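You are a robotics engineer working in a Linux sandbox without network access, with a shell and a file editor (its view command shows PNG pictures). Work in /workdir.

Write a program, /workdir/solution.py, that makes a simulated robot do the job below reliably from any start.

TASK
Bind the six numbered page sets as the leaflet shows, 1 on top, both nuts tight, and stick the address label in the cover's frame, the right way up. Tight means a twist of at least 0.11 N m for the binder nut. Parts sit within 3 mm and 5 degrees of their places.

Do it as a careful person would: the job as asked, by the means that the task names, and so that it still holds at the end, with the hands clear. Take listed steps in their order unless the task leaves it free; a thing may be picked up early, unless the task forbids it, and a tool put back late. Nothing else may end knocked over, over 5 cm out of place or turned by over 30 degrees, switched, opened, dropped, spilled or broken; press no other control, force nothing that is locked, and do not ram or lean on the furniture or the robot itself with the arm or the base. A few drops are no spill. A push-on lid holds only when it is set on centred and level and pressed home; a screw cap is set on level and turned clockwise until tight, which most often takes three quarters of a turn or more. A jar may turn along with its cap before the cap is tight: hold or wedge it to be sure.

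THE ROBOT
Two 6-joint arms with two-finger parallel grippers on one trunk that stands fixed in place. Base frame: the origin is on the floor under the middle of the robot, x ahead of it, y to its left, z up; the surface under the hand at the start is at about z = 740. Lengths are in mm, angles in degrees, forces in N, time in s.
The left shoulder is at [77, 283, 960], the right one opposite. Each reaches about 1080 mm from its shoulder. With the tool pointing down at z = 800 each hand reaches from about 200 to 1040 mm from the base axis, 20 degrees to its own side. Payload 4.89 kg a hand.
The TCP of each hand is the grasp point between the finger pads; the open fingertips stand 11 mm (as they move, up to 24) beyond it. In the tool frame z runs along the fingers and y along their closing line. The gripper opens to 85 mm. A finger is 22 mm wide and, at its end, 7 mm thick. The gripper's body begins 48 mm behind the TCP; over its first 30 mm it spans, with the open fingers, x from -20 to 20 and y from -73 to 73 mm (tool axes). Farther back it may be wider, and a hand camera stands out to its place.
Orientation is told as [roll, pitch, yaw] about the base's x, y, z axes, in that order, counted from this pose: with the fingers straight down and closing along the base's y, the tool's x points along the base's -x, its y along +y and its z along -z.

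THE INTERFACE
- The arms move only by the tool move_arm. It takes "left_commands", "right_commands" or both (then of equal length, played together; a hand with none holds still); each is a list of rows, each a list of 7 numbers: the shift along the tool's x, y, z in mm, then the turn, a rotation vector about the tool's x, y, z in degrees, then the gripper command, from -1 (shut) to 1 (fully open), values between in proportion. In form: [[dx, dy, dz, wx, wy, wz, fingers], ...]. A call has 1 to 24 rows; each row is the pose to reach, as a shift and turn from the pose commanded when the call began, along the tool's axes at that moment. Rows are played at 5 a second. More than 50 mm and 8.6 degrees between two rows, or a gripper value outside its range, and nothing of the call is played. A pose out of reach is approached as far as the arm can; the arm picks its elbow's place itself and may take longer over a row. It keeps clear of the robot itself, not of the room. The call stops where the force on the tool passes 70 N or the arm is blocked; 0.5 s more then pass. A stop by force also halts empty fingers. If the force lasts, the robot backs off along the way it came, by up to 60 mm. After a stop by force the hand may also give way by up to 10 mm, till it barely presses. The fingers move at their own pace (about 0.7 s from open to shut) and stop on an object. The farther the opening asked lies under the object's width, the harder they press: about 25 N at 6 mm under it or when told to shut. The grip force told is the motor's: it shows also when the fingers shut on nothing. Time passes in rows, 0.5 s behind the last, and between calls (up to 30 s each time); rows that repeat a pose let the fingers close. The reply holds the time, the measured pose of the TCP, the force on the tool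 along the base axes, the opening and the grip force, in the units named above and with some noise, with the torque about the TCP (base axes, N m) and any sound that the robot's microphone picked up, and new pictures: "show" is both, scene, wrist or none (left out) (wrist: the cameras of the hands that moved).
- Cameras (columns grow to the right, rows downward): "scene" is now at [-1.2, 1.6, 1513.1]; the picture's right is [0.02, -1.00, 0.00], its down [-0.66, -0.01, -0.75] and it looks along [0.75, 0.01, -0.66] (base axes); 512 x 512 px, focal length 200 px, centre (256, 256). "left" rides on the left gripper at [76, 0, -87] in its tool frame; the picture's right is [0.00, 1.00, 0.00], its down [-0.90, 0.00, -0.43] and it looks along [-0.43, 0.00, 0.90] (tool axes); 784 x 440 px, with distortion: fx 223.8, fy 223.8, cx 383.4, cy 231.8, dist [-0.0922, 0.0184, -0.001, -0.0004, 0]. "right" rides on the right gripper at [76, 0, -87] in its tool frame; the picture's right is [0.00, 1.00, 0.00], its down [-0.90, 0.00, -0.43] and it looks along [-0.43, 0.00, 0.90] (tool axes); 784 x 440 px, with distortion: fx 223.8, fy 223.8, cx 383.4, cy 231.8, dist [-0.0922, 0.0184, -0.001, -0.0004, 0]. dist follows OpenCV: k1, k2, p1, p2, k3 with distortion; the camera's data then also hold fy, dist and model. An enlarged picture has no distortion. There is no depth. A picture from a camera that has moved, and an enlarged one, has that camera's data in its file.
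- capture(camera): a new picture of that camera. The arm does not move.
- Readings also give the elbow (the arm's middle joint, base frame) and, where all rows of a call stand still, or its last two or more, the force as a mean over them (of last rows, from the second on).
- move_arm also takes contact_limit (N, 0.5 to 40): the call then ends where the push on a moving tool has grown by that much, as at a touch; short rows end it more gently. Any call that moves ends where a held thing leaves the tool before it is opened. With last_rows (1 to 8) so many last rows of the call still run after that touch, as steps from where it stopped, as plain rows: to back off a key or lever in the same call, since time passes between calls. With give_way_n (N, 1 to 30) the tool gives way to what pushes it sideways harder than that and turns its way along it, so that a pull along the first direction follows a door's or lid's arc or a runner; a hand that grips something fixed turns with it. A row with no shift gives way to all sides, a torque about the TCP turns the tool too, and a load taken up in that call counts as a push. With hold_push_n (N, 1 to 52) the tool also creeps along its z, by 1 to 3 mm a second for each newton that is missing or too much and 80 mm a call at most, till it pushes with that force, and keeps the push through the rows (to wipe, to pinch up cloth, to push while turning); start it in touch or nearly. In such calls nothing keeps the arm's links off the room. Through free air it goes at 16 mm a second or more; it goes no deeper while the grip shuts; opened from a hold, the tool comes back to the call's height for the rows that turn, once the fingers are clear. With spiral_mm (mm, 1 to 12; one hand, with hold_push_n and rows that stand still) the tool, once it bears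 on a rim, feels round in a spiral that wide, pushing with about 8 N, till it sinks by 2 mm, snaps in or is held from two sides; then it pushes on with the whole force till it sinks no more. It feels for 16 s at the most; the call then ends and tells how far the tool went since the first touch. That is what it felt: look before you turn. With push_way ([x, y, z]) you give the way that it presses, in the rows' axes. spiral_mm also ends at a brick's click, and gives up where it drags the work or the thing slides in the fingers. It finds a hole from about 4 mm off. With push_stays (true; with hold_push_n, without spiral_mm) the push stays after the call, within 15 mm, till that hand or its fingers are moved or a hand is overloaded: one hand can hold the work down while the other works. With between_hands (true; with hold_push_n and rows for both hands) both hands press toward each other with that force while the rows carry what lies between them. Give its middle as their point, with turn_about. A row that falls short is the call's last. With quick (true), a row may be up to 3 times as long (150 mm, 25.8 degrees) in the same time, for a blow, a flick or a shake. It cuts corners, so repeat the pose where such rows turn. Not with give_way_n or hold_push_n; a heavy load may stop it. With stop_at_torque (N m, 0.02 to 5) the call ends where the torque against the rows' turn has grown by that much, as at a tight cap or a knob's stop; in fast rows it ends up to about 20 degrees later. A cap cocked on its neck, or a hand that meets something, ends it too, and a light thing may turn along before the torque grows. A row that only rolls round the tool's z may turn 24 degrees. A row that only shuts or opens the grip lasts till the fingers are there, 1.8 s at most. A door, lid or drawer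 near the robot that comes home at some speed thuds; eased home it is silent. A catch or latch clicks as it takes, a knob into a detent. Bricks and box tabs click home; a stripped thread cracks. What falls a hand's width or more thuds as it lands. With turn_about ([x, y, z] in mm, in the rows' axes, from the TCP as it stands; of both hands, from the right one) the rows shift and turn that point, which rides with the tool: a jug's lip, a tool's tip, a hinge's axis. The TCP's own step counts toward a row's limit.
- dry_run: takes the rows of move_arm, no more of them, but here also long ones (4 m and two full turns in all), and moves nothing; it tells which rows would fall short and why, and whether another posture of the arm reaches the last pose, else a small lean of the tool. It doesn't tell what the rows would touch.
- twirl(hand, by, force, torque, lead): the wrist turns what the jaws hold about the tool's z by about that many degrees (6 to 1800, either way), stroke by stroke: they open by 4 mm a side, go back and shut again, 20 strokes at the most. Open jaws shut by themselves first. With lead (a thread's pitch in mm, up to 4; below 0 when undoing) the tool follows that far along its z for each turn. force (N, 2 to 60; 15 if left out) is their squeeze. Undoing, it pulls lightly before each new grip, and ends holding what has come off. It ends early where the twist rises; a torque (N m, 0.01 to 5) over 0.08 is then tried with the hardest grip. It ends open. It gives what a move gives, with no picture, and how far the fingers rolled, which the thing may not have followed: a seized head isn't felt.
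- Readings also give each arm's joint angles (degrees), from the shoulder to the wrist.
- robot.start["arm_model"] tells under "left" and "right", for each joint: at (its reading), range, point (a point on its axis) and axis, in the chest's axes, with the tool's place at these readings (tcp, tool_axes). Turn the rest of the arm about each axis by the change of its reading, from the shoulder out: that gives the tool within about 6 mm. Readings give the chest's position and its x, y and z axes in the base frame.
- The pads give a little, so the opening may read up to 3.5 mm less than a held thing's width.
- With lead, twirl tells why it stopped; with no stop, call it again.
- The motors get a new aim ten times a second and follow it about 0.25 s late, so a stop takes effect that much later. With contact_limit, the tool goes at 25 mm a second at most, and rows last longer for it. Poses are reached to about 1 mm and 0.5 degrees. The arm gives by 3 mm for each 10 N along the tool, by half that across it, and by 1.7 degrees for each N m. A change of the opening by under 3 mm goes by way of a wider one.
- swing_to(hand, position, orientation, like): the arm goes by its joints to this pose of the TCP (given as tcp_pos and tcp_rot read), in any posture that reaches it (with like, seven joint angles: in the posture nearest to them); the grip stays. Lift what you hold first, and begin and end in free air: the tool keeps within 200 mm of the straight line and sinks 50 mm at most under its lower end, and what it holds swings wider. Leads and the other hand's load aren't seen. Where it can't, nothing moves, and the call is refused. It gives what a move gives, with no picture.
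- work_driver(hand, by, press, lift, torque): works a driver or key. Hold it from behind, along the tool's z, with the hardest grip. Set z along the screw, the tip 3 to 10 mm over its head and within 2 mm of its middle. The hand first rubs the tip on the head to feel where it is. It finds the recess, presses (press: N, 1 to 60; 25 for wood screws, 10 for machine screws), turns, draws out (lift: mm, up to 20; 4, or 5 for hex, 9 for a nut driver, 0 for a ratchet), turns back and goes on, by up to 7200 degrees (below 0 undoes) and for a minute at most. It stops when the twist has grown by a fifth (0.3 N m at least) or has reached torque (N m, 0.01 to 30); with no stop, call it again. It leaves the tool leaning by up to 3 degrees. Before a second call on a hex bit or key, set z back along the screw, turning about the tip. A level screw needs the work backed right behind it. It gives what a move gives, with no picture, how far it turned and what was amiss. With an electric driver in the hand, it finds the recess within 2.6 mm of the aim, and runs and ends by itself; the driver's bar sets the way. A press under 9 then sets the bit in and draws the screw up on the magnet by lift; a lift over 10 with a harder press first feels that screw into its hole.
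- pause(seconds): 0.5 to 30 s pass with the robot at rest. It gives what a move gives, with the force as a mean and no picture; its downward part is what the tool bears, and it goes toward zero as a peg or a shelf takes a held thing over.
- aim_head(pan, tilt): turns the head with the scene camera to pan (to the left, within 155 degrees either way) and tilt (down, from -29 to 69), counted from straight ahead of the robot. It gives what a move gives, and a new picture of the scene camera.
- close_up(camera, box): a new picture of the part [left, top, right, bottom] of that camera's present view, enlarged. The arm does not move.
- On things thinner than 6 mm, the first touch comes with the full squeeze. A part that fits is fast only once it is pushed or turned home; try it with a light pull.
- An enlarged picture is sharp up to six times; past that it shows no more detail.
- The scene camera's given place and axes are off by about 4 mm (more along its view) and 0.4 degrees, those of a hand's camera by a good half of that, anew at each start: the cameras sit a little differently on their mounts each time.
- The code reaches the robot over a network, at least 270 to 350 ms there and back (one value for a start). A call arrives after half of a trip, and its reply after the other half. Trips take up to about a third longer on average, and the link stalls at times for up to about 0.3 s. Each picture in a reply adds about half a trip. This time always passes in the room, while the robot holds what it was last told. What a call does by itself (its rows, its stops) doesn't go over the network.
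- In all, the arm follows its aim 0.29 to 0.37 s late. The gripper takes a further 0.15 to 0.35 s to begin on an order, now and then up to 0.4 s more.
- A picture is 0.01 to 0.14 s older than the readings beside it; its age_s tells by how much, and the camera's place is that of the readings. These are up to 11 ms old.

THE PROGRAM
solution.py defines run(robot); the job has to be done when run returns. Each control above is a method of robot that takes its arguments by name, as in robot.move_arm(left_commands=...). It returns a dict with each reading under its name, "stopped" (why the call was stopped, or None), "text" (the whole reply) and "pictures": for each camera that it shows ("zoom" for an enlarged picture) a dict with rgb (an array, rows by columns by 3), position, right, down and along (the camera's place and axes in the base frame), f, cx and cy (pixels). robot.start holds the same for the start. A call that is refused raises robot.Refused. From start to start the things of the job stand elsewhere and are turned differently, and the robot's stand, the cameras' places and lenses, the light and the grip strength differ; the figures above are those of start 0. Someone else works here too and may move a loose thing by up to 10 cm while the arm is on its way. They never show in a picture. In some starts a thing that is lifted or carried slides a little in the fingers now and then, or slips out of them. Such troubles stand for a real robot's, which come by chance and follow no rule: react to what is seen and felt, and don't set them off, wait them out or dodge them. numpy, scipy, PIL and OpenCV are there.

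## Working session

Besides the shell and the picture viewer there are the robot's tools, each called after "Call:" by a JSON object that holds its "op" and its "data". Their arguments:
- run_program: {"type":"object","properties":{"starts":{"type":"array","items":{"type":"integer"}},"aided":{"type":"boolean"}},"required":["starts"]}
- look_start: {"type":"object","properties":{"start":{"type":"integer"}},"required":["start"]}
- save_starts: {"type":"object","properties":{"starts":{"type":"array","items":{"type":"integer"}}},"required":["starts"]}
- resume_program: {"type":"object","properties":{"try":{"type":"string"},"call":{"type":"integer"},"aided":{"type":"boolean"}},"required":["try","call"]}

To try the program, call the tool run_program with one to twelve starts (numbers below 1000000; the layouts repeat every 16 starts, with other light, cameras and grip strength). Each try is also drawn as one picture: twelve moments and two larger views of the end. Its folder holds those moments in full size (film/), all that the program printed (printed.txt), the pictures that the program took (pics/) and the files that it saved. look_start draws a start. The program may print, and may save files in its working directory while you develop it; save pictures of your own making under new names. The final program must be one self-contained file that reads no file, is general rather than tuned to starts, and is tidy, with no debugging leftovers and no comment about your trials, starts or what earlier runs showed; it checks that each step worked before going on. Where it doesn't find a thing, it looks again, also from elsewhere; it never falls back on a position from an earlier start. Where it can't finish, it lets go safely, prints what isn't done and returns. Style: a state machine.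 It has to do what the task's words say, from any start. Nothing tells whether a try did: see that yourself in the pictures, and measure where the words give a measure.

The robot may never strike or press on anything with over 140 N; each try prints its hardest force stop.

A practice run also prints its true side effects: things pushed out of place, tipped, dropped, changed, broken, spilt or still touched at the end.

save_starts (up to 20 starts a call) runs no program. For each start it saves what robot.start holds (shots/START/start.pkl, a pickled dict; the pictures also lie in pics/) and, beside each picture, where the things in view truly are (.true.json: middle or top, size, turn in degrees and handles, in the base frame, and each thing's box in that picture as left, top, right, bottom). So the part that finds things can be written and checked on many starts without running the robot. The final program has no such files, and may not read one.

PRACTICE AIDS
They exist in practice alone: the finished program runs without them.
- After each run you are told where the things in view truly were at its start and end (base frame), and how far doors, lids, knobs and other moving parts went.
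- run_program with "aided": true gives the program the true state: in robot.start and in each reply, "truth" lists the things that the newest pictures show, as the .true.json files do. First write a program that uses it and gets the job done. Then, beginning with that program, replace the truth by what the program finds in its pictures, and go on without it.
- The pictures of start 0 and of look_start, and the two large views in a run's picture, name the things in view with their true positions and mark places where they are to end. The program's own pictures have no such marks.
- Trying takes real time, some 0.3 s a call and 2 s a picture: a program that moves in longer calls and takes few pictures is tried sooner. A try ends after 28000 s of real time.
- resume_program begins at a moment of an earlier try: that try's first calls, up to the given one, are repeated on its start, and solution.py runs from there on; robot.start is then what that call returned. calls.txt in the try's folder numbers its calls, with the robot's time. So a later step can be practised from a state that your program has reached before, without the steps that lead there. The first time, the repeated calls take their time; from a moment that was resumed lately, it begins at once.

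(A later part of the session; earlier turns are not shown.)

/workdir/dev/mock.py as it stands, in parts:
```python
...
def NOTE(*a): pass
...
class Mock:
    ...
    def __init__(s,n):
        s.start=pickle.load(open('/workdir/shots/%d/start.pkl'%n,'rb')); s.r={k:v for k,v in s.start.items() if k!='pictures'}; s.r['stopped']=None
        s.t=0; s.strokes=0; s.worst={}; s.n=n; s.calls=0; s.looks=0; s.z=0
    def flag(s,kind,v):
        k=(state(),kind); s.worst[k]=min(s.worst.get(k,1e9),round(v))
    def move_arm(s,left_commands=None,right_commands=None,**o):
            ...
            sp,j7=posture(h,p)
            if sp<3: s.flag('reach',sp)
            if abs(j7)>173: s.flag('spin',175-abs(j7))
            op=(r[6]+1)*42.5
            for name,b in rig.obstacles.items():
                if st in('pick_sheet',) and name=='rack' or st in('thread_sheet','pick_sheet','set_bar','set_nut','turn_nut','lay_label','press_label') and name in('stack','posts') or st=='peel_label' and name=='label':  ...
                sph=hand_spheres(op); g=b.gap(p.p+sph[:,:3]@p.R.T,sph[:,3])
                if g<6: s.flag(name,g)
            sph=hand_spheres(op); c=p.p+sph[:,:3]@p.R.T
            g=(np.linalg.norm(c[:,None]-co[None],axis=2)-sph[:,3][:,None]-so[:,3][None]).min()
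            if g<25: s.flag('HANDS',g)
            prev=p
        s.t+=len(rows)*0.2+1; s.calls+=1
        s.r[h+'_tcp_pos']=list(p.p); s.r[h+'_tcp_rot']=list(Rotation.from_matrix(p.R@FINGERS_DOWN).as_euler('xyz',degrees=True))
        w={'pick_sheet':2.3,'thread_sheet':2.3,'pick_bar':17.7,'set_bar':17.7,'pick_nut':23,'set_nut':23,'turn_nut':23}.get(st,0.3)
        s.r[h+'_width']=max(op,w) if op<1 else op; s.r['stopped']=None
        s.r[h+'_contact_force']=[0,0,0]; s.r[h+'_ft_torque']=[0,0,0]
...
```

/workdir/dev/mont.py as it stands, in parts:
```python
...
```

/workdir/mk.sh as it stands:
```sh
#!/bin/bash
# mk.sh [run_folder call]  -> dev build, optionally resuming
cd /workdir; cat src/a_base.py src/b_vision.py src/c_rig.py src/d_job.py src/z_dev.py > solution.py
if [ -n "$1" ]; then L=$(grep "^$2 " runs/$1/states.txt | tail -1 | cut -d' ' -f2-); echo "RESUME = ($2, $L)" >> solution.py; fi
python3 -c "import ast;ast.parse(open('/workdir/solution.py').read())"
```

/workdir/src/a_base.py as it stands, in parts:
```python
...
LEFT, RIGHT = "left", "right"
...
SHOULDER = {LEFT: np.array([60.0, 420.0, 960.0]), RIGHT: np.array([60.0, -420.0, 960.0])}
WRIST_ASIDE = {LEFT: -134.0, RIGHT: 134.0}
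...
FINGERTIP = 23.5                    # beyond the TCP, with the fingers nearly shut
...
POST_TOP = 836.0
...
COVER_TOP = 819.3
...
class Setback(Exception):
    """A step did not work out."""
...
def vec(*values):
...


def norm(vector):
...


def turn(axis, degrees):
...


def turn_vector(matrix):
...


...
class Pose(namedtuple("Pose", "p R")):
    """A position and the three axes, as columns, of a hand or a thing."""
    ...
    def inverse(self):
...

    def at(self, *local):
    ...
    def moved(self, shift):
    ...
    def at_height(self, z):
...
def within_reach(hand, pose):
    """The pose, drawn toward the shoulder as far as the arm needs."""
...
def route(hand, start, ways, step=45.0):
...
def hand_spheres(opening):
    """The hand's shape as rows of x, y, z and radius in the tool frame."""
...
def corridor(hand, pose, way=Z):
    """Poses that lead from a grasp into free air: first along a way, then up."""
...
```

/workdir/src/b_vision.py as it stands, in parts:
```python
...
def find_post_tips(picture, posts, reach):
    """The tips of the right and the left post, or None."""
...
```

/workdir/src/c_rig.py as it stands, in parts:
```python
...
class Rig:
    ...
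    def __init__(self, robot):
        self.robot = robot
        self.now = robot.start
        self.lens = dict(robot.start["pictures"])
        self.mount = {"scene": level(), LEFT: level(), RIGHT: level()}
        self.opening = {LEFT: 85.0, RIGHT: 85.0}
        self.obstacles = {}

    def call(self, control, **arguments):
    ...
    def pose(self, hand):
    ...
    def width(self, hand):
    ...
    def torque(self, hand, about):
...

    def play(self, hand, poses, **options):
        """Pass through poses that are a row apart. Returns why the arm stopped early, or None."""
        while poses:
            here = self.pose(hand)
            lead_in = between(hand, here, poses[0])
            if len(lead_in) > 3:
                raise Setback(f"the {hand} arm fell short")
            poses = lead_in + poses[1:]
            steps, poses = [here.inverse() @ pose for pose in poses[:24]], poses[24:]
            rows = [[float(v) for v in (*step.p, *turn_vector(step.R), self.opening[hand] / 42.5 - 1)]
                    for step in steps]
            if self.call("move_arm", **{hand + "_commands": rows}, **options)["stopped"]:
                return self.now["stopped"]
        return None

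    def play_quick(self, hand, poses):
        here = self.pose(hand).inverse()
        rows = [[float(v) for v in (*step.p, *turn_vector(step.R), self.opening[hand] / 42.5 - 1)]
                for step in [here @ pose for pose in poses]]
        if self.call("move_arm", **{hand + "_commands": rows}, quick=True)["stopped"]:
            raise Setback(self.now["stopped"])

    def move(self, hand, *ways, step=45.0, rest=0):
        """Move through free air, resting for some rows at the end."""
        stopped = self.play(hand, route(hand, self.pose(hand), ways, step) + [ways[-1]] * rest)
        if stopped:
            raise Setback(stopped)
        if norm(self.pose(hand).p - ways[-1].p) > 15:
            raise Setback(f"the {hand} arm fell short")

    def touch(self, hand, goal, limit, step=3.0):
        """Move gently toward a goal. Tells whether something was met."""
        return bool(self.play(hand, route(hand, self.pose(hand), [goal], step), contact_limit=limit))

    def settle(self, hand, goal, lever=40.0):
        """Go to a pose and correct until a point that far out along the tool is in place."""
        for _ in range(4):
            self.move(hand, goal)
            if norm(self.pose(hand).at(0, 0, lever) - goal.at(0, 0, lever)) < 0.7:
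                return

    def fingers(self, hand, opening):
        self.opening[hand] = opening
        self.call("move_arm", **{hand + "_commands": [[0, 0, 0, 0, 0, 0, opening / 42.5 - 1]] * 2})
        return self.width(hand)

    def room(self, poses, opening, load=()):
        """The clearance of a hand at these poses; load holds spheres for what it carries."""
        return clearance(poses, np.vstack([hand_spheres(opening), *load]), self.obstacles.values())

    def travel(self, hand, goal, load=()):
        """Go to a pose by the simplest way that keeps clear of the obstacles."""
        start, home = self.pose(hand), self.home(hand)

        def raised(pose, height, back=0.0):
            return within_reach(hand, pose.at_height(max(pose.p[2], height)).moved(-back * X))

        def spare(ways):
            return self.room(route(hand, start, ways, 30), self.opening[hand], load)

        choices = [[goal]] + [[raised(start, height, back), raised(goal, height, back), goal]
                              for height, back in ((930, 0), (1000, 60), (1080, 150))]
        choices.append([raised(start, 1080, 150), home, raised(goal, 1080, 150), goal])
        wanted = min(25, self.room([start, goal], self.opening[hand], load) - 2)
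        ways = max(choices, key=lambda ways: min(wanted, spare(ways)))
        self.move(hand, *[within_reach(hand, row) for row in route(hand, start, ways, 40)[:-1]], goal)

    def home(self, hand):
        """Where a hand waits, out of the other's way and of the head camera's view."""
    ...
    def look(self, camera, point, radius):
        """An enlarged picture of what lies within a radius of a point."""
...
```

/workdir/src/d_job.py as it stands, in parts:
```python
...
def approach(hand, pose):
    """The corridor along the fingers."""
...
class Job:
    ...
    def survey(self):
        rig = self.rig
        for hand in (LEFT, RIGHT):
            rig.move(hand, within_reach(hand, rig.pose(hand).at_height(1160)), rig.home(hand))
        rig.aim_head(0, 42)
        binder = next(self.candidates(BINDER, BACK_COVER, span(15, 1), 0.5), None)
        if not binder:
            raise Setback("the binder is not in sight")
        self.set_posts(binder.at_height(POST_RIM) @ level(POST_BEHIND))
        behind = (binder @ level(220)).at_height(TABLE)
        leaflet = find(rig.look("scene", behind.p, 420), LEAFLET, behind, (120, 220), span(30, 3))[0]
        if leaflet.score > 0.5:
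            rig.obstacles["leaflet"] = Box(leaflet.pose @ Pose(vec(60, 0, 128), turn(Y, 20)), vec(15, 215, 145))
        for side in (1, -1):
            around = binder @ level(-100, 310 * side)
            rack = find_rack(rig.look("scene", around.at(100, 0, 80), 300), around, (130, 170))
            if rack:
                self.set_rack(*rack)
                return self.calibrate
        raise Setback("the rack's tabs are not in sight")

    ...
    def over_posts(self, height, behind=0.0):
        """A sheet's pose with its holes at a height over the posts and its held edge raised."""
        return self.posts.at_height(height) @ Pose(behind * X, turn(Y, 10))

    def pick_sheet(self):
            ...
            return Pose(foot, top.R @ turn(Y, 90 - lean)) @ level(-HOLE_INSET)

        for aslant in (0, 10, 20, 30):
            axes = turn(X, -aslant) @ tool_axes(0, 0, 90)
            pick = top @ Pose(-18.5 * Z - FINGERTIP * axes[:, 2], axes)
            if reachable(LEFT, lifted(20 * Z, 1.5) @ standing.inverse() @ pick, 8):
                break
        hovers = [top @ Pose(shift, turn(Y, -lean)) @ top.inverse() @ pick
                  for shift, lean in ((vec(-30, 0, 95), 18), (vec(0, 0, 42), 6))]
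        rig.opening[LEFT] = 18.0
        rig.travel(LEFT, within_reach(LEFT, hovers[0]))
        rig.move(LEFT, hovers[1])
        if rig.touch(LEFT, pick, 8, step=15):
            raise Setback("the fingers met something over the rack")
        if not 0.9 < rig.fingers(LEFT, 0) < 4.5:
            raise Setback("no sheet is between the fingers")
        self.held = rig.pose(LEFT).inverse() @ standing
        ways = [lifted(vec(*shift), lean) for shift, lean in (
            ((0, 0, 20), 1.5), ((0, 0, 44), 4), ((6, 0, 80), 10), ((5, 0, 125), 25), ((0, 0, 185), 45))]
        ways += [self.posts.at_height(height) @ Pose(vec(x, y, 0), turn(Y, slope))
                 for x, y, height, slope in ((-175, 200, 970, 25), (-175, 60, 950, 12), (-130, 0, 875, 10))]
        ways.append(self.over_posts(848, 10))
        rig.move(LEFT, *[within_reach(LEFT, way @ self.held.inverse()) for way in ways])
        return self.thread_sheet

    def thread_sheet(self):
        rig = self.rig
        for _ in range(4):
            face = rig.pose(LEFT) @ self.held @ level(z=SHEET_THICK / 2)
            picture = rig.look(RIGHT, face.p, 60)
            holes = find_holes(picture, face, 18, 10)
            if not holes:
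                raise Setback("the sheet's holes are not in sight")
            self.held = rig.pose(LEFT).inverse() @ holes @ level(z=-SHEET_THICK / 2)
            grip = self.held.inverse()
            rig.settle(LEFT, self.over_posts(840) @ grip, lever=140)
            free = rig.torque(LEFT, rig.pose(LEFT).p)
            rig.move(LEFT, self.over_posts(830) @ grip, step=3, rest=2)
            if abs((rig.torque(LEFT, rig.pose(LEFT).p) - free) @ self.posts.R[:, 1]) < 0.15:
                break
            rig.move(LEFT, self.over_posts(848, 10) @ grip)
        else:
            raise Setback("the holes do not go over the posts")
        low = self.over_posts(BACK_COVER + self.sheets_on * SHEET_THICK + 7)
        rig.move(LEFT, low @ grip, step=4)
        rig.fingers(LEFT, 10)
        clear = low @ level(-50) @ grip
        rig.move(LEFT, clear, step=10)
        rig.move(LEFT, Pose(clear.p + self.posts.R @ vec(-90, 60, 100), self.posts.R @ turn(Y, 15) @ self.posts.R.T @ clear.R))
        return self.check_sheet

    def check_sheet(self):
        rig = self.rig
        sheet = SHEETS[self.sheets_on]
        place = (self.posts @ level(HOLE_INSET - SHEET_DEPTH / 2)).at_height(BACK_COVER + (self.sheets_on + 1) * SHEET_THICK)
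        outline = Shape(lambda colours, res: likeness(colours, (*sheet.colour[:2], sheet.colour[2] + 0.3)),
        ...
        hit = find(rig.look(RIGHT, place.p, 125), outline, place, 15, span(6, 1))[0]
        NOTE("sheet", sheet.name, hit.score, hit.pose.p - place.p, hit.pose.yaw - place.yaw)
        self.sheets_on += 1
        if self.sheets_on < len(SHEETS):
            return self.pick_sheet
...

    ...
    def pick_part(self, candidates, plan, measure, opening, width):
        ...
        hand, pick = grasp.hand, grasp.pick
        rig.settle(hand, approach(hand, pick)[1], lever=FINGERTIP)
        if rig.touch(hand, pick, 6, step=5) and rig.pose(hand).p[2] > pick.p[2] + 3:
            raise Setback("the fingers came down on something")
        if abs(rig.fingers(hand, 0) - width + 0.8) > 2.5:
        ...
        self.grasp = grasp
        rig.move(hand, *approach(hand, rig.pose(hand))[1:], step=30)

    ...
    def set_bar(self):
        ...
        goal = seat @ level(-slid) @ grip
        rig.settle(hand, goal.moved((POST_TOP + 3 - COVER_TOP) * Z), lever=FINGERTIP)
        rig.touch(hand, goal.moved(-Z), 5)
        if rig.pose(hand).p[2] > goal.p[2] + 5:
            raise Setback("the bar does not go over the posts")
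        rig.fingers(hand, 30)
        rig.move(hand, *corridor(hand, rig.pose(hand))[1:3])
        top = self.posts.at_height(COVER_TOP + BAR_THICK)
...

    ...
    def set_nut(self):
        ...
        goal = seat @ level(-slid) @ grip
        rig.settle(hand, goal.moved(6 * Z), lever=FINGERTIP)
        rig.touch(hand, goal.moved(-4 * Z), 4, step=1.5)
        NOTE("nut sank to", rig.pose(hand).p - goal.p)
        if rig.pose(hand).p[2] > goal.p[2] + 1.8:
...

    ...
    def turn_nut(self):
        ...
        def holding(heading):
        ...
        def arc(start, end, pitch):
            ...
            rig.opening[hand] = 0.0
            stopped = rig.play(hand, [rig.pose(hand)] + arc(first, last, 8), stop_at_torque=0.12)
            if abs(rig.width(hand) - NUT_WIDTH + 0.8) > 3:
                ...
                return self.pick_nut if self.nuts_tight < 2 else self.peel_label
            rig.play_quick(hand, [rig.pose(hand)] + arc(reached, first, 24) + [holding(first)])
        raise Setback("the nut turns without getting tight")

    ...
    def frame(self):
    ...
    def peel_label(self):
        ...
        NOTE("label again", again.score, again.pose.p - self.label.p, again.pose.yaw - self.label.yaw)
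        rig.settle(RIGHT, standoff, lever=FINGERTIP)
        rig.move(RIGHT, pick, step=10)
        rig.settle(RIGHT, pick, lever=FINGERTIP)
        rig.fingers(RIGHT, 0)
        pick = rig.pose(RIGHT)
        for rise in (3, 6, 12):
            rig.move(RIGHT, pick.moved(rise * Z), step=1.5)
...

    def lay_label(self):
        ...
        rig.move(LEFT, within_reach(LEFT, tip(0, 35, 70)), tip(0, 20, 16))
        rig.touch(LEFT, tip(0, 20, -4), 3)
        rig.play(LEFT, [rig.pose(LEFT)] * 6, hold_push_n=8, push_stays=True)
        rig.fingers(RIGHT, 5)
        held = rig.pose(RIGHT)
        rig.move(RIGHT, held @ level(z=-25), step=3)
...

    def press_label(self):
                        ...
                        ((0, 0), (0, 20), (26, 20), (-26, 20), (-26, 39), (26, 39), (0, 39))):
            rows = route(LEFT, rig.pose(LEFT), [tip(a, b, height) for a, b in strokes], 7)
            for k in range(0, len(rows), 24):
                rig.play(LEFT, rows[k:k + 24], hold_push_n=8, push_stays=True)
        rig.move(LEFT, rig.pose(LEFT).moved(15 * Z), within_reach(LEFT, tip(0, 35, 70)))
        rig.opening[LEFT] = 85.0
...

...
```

```bash
cd /workdir; cat runs/029_start9/log.txt
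```

```text
[0, 0, 0, 0, 0, 0] [580.3, -134.6, 1085.0] [0.0, 0.0, 0.0]
[0.3, 0, 0, 0, 0, 0] [580.3, -134.6, 1085.0] [0.0, 0.0, 0.0]
[0.3, 0, 0, 0, 0, 0] [579.3, -134.6, 1085.3] [0.0, 0.0, 0.0]
[0.3, 0, 0, 0, 0, 0] [579.4, -134.7, 1085.2] [0.0, 0.0, 0.0]
[0.3, 0, 0, 0, 0, 0] [578.6, -134.4, 1084.9] [0.0, 0.0, 0.0]
[0.3, 0, 0, 0, 0, 0] [578.6, -134.4, 1084.8] [0.0, 0.0, 0.0]
[0.3, 0, 0, 0, 0, 0] [578.6, -134.4, 1084.8] [0.0, 0.0, 0.0]
[0.3, 0, 0, 0, 0, 0] [578.6, -134.4, 1084.8] [0.0, 0.0, 0.0]
[0.3, 0, 0, 0, 0, 0] [577.6, -134.3, 1085.0] [0.0, 0.0, 0.0]
[-0.3, 0, 0, 0, 0, 0] [577.6, -134.3, 1085.0] [0.0, 0.0, 0.0]
[-0.3, 0, 0, 0, 0, 0] [578.5, -134.5, 1084.9] [0.0, 0.0, 0.0]
[-0.3, 0, 0, 0, 0, 0] [579.1, -133.6, 1085.1] [0.0, 0.0, 0.0]
[-0.3, 0, 0, 0, 0, 0] [579.0, -133.8, 1085.2] [0.0, 0.0, 0.0]
[-0.3, 0, 0, 0, 0, 0] [579.0, -133.8, 1085.2] [0.0, 0.0, 0.0]
[-0.3, 0, 0, 0, 0, 0] [579.9, -133.8, 1085.3] [0.0, 0.0, 0.0]
[-0.3, 0, 0, 0, 0, 0] [579.9, -133.8, 1085.3] [0.0, 0.0, 0.0]
[-0.3, 0, 0, 0, 0, 0] [580.0, -134.8, 1085.2] [0.0, 0.0, 0.0]
[0, 0, 0, 0, 0.1, 0] [580.0, -134.8, 1085.2] [0.0, 0.0, 0.0]
[0, 0, 0, 0, 0.1, 0] [580.0, -134.8, 1085.2] [0.0, 0.0, 0.0]
[0, 0, 0, 0, 0.1, 0] [580.0, -134.8, 1085.2] [0.0, 0.0, 0.0]
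[0, 0, 0, 0, 0.1, 0] [580.2, -134.8, 1085.2] [0.1, 0.5, 0.0]
[0, 0, 0, 0, 0.1, 0] [580.1, -134.8, 1085.3] [0.1, 0.5, 0.0]
[0, 0, 0, 0, 0.1, 0] [580.1, -134.8, 1085.2] [0.1, 0.5, 0.0]
[0, 0, 0, 0, 0.1, 0] [580.1, -134.8, 1085.2] [0.1, 0.5, 0.0]
[0, 0, 0, 0, -0.1, 0] [580.1, -134.8, 1085.2] [0.1, 0.5, 0.0]
[0, 0, 0, 0, -0.1, 0] [580.1, -134.8, 1085.2] [0.1, 0.5, 0.0]
[0, 0, 0, 0, -0.1, 0] [580.1, -134.8, 1085.2] [0.1, 0.5, 0.0]
[0, 0, 0, 0, -0.1, 0] [581.1, -134.9, 1085.1] [0.1, 0.5, 0.0]
[0, 0, 0, 0, -0.1, 0] [580.3, -134.8, 1084.6] [0.1, 0.5, 0.0]
[0, 0, 0, 0, -0.1, 0] [580.2, -134.9, 1084.6] [0.0, 0.0, 0.0]
[0, 0, 0, 0, -0.1, 0] [579.1, -134.8, 1084.5] [0.0, 0.0, 0.0]
[0, 0, 0, 0, 0, 0] [579.1, -134.7, 1084.4] [0.0, 0.0, 0.0]
[0, 0, 0, 0, 0, 0] [579.1, -134.7, 1084.5] [0.0, 0.0, 0.0]
[0, 0, 0, 0, 0, 0] [579.1, -134.7, 1084.5] [0.0, 0.0, 0.0]
[0, 0, 0, 0, 0, 0] [579.1, -134.7, 1084.5] [0.0, 0.0, 0.0]
[0, 0, 10, 0, 0, 0] [580.8, -135.0, 1074.5] [0.0, 0.0, 0.0]
[0, 0, 10, 0, 0, 0] [580.3, -135.0, 1064.8] [0.0, 0.0, 0.0]
[0, 0, 10, 0, 0, 0] [580.2, -134.8, 1055.0] [0.0, 0.0, 0.0]
[0, 0, -10, 0, 0, 0] [581.0, -135.0, 1065.3] [0.0, 0.0, 0.0]
[0, 0, -10, 0, 0, 0] [580.1, -135.0, 1075.1] [0.0, 0.0, 0.0]
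[0, 0, -10, 0, 0, 0] [579.8, -135.1, 1084.9] [0.0, 0.0, 0.0]
[0, 0, 2.0, 0, 0, 0] [579.9, -135.0, 1083.3] [0.0, 0.0, 0.0]
[0, 0, 2.0, 0, 0, 0] [580.1, -134.1, 1081.1] [0.0, 0.0, 0.0]
[0, 0, 2.0, 0, 0, 0] [579.9, -134.2, 1079.7] [0.0, 0.0, 0.0]
[0, 0, -2.0, 0, 0, 0] [580.0, -134.1, 1081.2] [0.0, 0.0, 0.0]
[0, 0, -2.0, 0, 0, 0] [580.7, -135.2, 1083.2] [0.0, 0.0, 0.0]
[0, 0, -2.0, 0, 0, 0] [580.8, -134.1, 1085.2] [0.0, 0.0, 0.0]
```

```bash
cd /workdir; cat runs/0*/log.txt runs/0*/printed.txt 2>/dev/null | grep -o 'stopped in row.*' | sed -E 's/-?[0-9]+(\.[0-9]+)?/N/g' | cut -c1-330 | sort | uniq -c | sort -rn | head -12; grep -E '^== (thread|check)|^[0-9]+ [0-9.]+ l [16] ' runs/028_start9/log.txt | awk '{print}' | grep -E ' l 6 |== thread' | cut -c1-140 | head -40
```

```text
      8 stopped in row N (left hand): the force on the tool changed by as much as was asked; the commanded pose now lies on the row's line, as far along as the tool got  
      7 stopped in row N (left hand): the force on the tool changed by as much as was asked; the commanded pose now lies on the row's line, as far along as the tool got
      4 stopped in row N (left hand): the arm was blocked (forearm on something outside); the commanded pose is now the measured one
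      2 stopped in row N (right hand): the force on the tool passed its limit at N N (the readings are from after the stop); the commanded pose is now the measured one  
      2 stopped in row N (right hand): the force on the tool passed its limit at N N (the readings are from after the stop); the commanded pose is now the measured one
      2 stopped in row N (right hand): the force on the tool changed by as much as was asked; the commanded pose now lies on the row's line, as far along as the tool got  
      2 stopped in row N (right hand): the force on the tool changed by as much as was asked; the commanded pose now lies on the row's line, as far along as the tool got
      2 stopped in row N (right hand): the arm was blocked (forearm on something outside); the commanded pose is now the measured one  
      2 stopped in row N (right hand): the arm was blocked (forearm on something outside); the commanded pose is now the measured one
      2 stopped in row N (left hand): the arm was blocked (forearm on something outside); the commanded pose is now th
      1 stopped in row N (right hand): the torque grew by the amount asked; the commanded pose is now the measured one  
      1 stopped in row N (right hand): the torque grew by the amount asked; the commanded pose is now the measured one
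== thread_sheet after call 26
30 70.4 l 6 [734.9, -0.3, 854.2] [-79.2, -0.3, 89.7] F [-0.6, 0.3, -0.6] T [0.03, 0.08, 0.01] w 2.6 
31 72.6 l 6 [734.3, 0.7, 833.1] [-79.6, 0.2, 89.7] F [-0.9, 0.3, -1.3] T [0.01, 0.03, -0.02] w 2.6 
== thread_sheet after call 40
46 102.7 l 6 [735.9, -1.3, 853.5] [-79.2, 0.1, 90.0] F [1.0, 0.9, -0.4] T [-0.02, 0.01, -0.04] w 2.4 
== thread_sheet after call 56
62 135.8 l 6 [735.2, -4.2, 853.1] [-79.6, -0.1, 90.1] F [-0.1, -0.7, -0.5] T [-0.02, 0.05, -0.02] w 2.3 
65 142.0 l 6 [685.2, -1.5, 844.5] [-79.3, 0.3, 89.9] F [0.7, -0.7, -0.1] T [0.01, 0.05, -0.01] w 9.9 
== thread_sheet after call 72
78 167.9 l 6 [733.9, -3.3, 852.5] [-79.2, -0.2, 90.3] F [-0.7, -0.1, -0.2] T [-0.01, 0.05, 0.02] w 2.6 
== thread_sheet after call 88
94 200.5 l 6 [734.8, -2.5, 852.7] [-79.3, 0.4, 89.8] F [0.3, 0.8, -0.6] T [0.04, 0.01, -0.04] w 2.6 
97 206.4 l 6 [686.0, -1.8, 851.3] [-79.4, -0.1, 89.8] F [-0.3, 0.6, -0.7] T [-0.02, -0.01, 0.01] w 10.1 
== thread_sheet after call 104
107 228.3 l 6 [734.7, -1.9, 853.1] [-79.4, -0.2, 90.1] F [-0.5, 0.1, -1.1] T [0.01, 0.02, 0.0] w 2.7 
110 234.4 l 6 [685.0, -0.6, 853.5] [-79.3, 0.3, 90.1] F [0.1, -0.3, -0.1] T [-0.01, -0.01, -0.02] w 10.1 
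== thread_sheet after call 118
121 258.9 l 6 [735.0, -4.0, 854.1] [-79.5, 0.0, 90.0] F [-2.3, -0.5, -0.1] T [0.02, 0.0, -0.06] w 1.8 
124 264.8 l 6 [684.6, -2.8, 856.5] [-79.6, 0.0, 90.0] F [0.0, 0.0, 0.6] T [0.0, 0.01, -0.01] w 9.8 
```

```bash
cd /workdir; python3 - <<'E'
p='src/c_rig.py'; s=open(p).read()
s=s.replace('''        self.obstacles = {}
''','''        self.aim = {hand: self.pose(hand) for hand in (LEFT, RIGHT)}    # the commanded poses
        self.obstacles = {}
''')
a=s.index('    def play(self'); b=s.index('    def room(self')
s=s[:a]+'''    def play(self, hand, poses, **options):
        """Pass through poses that are a row apart. Returns why the arm stopped early, or None."""
        for first in range(0, len(poses), 24):
            batch = poses[first:first + 24]
            steps = [self.aim[hand].inverse() @ pose for pose in batch]
            rows = [[float(v) for v in (*step.p, *turn_vector(step.R), self.opening[hand] / 42.5 - 1)]
                    for step in steps]
            stopped = self.call("move_arm", **{hand + "_commands": rows}, **options)["stopped"]
            self.aim[hand] = self.pose(hand) if stopped or not self.arrived(hand, batch[-1]) else batch[-1]
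            if stopped:
                return stopped
            if norm(self.aim[hand].p - batch[-1].p) > 15:
                raise Setback(f"the {hand} arm fell short")
        return None

    def arrived(self, hand, goal):
        miss = goal.inverse() @ self.pose(hand)
        return norm(miss.p) < 1.5 and norm(turn_vector(miss.R)) < 0.8

    def follow(self, hand, poses, **options):
        """Pass through poses where nothing should stop the arm."""
        stopped = self.play(hand, poses, **options)
        if stopped:
            raise Setback(stopped)

    def move(self, hand, *ways, step=45.0, rest=0):
        self.follow(hand, route(hand, self.aim[hand], ways, step) + [ways[-1]] * rest)

    def shift(self, hand, by, **options):
        self.move(hand, self.aim[hand].moved(by), **options)

    def touch(self, hand, by, limit, step=3.0):
        """Shift gently until something is met. Returns the part of the way that was left."""
        start, length = self.aim[hand], norm(by)
        if not self.play(hand, route(hand, start, [start.moved(by)], step), contact_limit=limit):
            return 0.0
        gone = (self.pose(hand).p - start.p) @ by / length
        self.aim[hand] = start.moved(by * gone / length)
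        return length - gone

    def settle(self, hand, goal, point):
        """Go to a pose, making up for the arm's error of turn at a point of the tool frame."""
        for _ in range(3):
            self.move(hand, goal)
            if self.arrived(hand, goal):
                break
        error = (goal.R - self.pose(hand).R) @ point
        if norm(error[:2]) > 0.25:
            self.shift(hand, error)

    def fingers(self, hand, opening):
        self.opening[hand] = opening
        self.call("move_arm", **{hand + "_commands": [[0, 0, 0, 0, 0, 0, opening / 42.5 - 1]] * 2})
        return self.width(hand)

'''+s[b:]
s=s.replace("start, home = self.pose(hand), self.home(hand)","start, home = self.aim[hand], self.home(hand)")
open(p,'w').write(s)

p='src/d_job.py'; s=open(p).read()
s=s.replace("within_reach(hand, rig.pose(hand).at_height(1160))","within_reach(hand, rig.aim[hand].at_height(1160))")
s=s.replace("Pose(behind * X, turn(Y, 10))","Pose(behind * X, turn(Y, 13))").replace("(-175, 60, 950, 12), (-130, 0, 875, 10))]","(-175, 60, 950, 14), (-130, 0, 875, 13))]")
s=s.replace("if rig.touch(LEFT, pick, 8, step=15):","if rig.touch(LEFT, pick.p - hovers[1].p, 8, step=15):")
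s=s.replace("(vec(0, 0, 42), 6))]","(vec(0, 0, 42), 0))]")
s=s.replace('''            rig.settle(LEFT, self.over_posts(840) @ grip, lever=140)
            free = rig.torque(LEFT, rig.pose(LEFT).p)
            rig.move(LEFT, self.over_posts(830) @ grip, step=3, rest=2)
''','''            rig.settle(LEFT, self.over_posts(840) @ grip, self.held.p)
            free = rig.torque(LEFT, rig.pose(LEFT).p)
            rig.shift(LEFT, -10 * Z, step=3, rest=2)
''')
s=s.replace("rig.move(LEFT, low @ grip, step=4)","rig.shift(LEFT, (low.p[2] - 830) * Z, step=4)")
s=s.replace('''        self.sheets_on += 1
''','''        tips = find_post_tips(rig.look(RIGHT, self.posts.p, 55), self.posts, 5)
        NOTE("tips", tips and tips[0] - self.posts.at(0, -40, 0), tips and tips[1] - self.posts.at(0, 40, 0))
        self.sheets_on += 1
''')
s=s.replace('''        rig.settle(hand, approach(hand, pick)[1], lever=FINGERTIP)
        if rig.touch(hand, pick, 6, step=5) and rig.pose(hand).p[2] > pick.p[2] + 3:
''','''        rig.move(hand, approach(hand, pick)[1])
        if rig.touch(hand, pick.p - rig.aim[hand].p, 6, step=5) > 3:
''')
s=s.replace("rig.move(hand, *approach(hand, rig.pose(hand))[1:], step=30)","rig.move(hand, *approach(hand, pick)[1:], step=30)")
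s=s.replace('''        rig.settle(hand, goal.moved((POST_TOP + 3 - COVER_TOP) * Z), lever=FINGERTIP)
        rig.touch(hand, goal.moved(-Z), 5)
        if rig.pose(hand).p[2] > goal.p[2] + 5:
''','''        rig.settle(hand, goal.moved(20 * Z), grip.inverse().p)
        if rig.touch(hand, -21 * Z, 5) > 6:
''')
s=s.replace('''        rig.settle(hand, goal.moved(6 * Z), lever=FINGERTIP)
        rig.touch(hand, goal.moved(-4 * Z), 4, step=1.5)
''','''        rig.move(hand, goal.moved(6 * Z))
        rig.touch(hand, -10 * Z, 4, step=1.5)
''')
s=s.replace("corridor(hand, rig.pose(hand))","corridor(hand, rig.aim[hand])")
s=s.replace("[rig.pose(hand)] + arc(first, last, 8)","[rig.aim[hand]] + arc(first, last, 8)")
s=s.replace("rig.play_quick(hand, [rig.pose(hand)] + arc(reached, first, 24) + [holding(first)])","rig.follow(hand, [rig.aim[hand]] + arc(reached, first, 24) + [holding(first)], quick=True)")
s=s.replace('''        rig.settle(RIGHT, standoff, lever=FINGERTIP)
        rig.move(RIGHT, pick, step=10)
        rig.settle(RIGHT, pick, lever=FINGERTIP)
        rig.fingers(RIGHT, 0)
        pick = rig.pose(RIGHT)
''','''        rig.move(RIGHT, standoff)
        rig.move(RIGHT, pick, step=10)
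        rig.fingers(RIGHT, 0)
''')
s=s.replace("rig.touch(LEFT, tip(0, 20, -4), 3)","rig.touch(LEFT, -20 * Z, 3)").replace("[rig.pose(LEFT)] * 6","[rig.aim[LEFT]] * 6").replace("held = rig.pose(RIGHT)","held = rig.aim[RIGHT]")
s=s.replace('''            rows = route(LEFT, rig.pose(LEFT), [tip(a, b, height) for a, b in strokes], 7)
            for k in range(0, len(rows), 24):
                rig.play(LEFT, rows[k:k + 24], hold_push_n=8, push_stays=True)
        rig.move(LEFT, rig.pose(LEFT).moved(15 * Z),''','''            rig.follow(LEFT, route(LEFT, rig.aim[LEFT], [tip(a, b, height) for a, b in strokes], 7), hold_push_n=8, push_stays=True)
        rig.move(LEFT, rig.aim[LEFT].moved(15 * Z),''')
open(p,'w').write(s)
p='dev/mock.py'; s=open(p).read()
s=s.replace("            sph=hand_spheres(op); c=p.p","""            w=p.at(0,0,-242); ww=w-SHOULDER[h]; sw=math.atan2(ww[1],ww[0])-math.asin(WRIST_ASIDE[h]/max(norm(ww[:2]),200)); ac=vec(-math.sin(sw),math.cos(sw),0); lk=np.cross(ac,p.R[:,2]); lk/=norm(lk)
            if (w+100*lk)[2]-40-740<30: s.flag('wrist1',(w+100*lk)[2]-780)
            sph=hand_spheres(op); c=p.p""")
s=s.replace("s.r['stopped']=None\n        s.r[h+'_contact","s.r['stopped']=None\n        if st=='set_nut' and 'contact_limit' in o: s.r['stopped']='touch'\n        s.r[h+'_contact")
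open(p,'w').write(s)
E
cd dev; python3 mock.py 3 10 14; cd ..; ./mk.sh; python3 dev/mont.py /tmp/m.png 3 0.65 $(ls runs/028_start9/pics/*zoom.png | sed -n '4,7p;11,14p;20,21p;27p;29,32p')
```

```text
The binder is bound and labelled.
3 t 549 calls 203 looks 52 cpu 11 {('thread_sheet', 'wrist1'): 19, ('peel_label', 'wrist1'): 25, ('peel_label', 'feeder'): 5, ('lay_label', 'HANDS'): 15}
The binder is bound and labelled.
10 t 541 calls 200 looks 52 cpu 9 {('thread_sheet', 'wrist1'): 20, ('pick_sheet', 'reach'): -7, ('peel_label', 'feeder'): 5, ('lay_label', 'HANDS'): 14}
The binder is bound and labelled.
14 t 543 calls 205 looks 52 cpu 8 {('thread_sheet', 'wrist1'): 19, ('pick_sheet', 'reach'): 0, ('peel_label', 'feeder'): 5, ('lay_label', 'HANDS'): 14}
```

View /tmp/m.png

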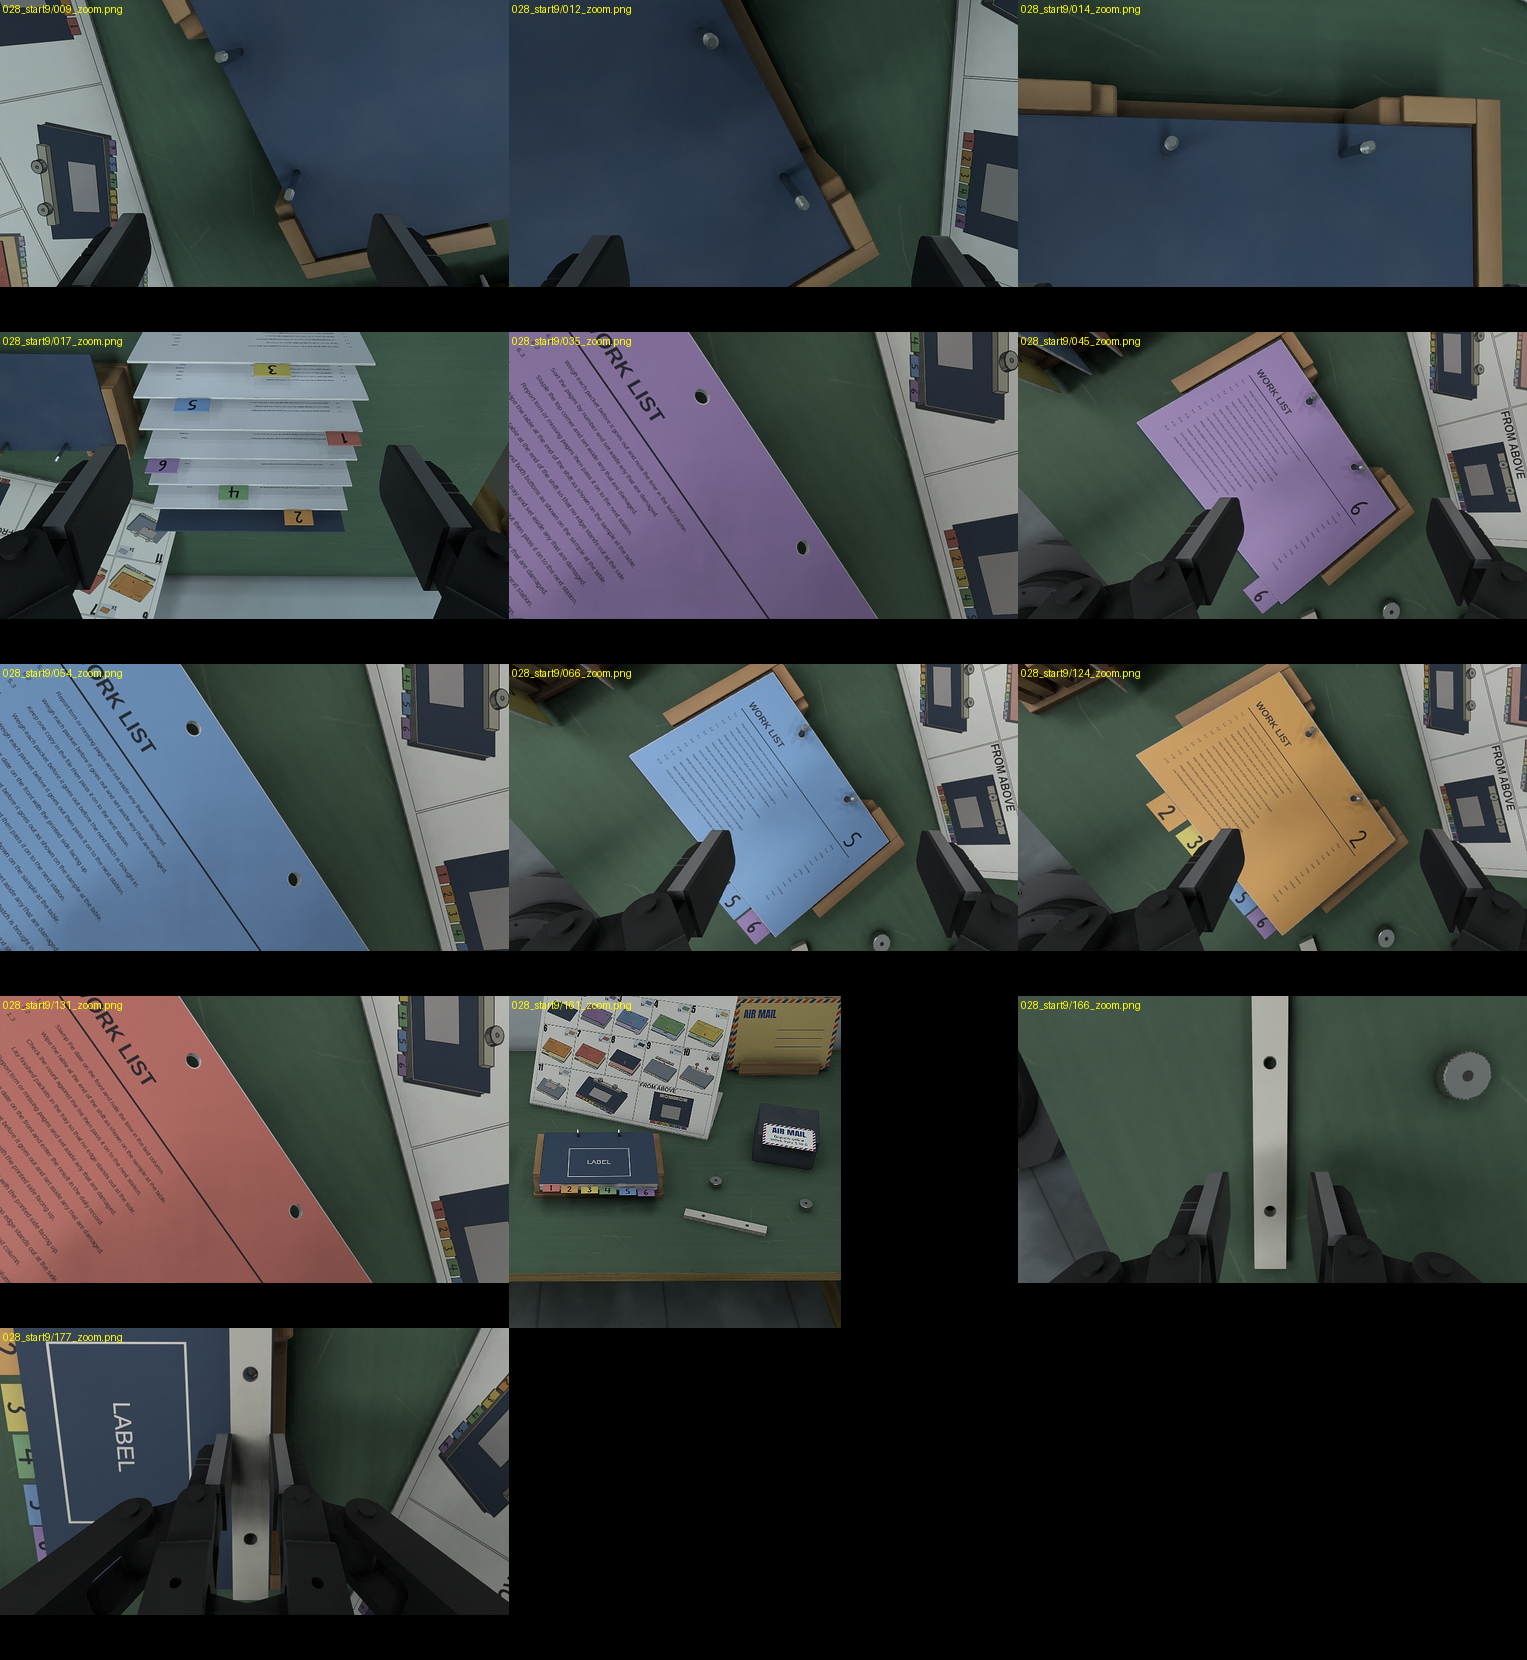

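```bash
cd /workdir; python3 - <<'E'
p='src/c_rig.py'; s=open(p).read()
a=s.index('    def touch(self'); b=s.index('    def settle(self')
s=s[:a]+'''    def touch(self, hand, goal, limit, step=3.0):
        """Move gently toward a goal until something is met. Returns how much of the way was left."""
        start = self.aim[hand]
        if not self.play(hand, route(hand, start, [goal], step), contact_limit=limit):
            return 0.0
        way = goal.p - start.p
        share = (self.pose(hand).p - start.p) @ way / (way @ way)
        self.aim[hand] = Pose(start.p + share * way, start.R @ turn(turn_vector(start.R.T @ goal.R), share))
        return (1 - share) * norm(way)

    def lower(self, hand, depth, limit, step=3.0):
        return self.touch(hand, self.aim[hand].moved(-depth * Z), limit, step)

'''+s[b:]
open(p,'w').write(s)
p='src/d_job.py'; s=open(p).read()
s=s.replace("if rig.touch(LEFT, pick.p - hovers[1].p, 8, step=15):","if rig.touch(LEFT, pick, 8, step=15):")
s=s.replace("(vec(0, 0, 42), 0))]","(vec(0, 0, 42), 6))]")
s=s.replace("rig.touch(hand, pick.p - rig.aim[hand].p, 6, step=5)","rig.touch(hand, pick, 6, step=5)")
s=s.replace("rig.touch(hand, -21 * Z, 5)","rig.lower(hand, 21, 5)").replace("rig.touch(hand, -10 * Z, 4, step=1.5)","rig.lower(hand, 10, 4, step=1.5)").replace("rig.touch(LEFT, -20 * Z, 3)","rig.lower(LEFT, 20, 3)")
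open(p,'w').write(s)
E
cd dev; python3 mock.py 10 14; cd ..; ./mk.sh
```

```text
The binder is bound and labelled.
10 t 540 calls 200 looks 52 cpu 10 {('thread_sheet', 'wrist1'): 20, ('peel_label', 'feeder'): 5, ('lay_label', 'HANDS'): 14}
The binder is bound and labelled.
14 t 542 calls 205 looks 52 cpu 7 {('thread_sheet', 'wrist1'): 19, ('peel_label', 'feeder'): 5, ('lay_label', 'HANDS'): 14}
```

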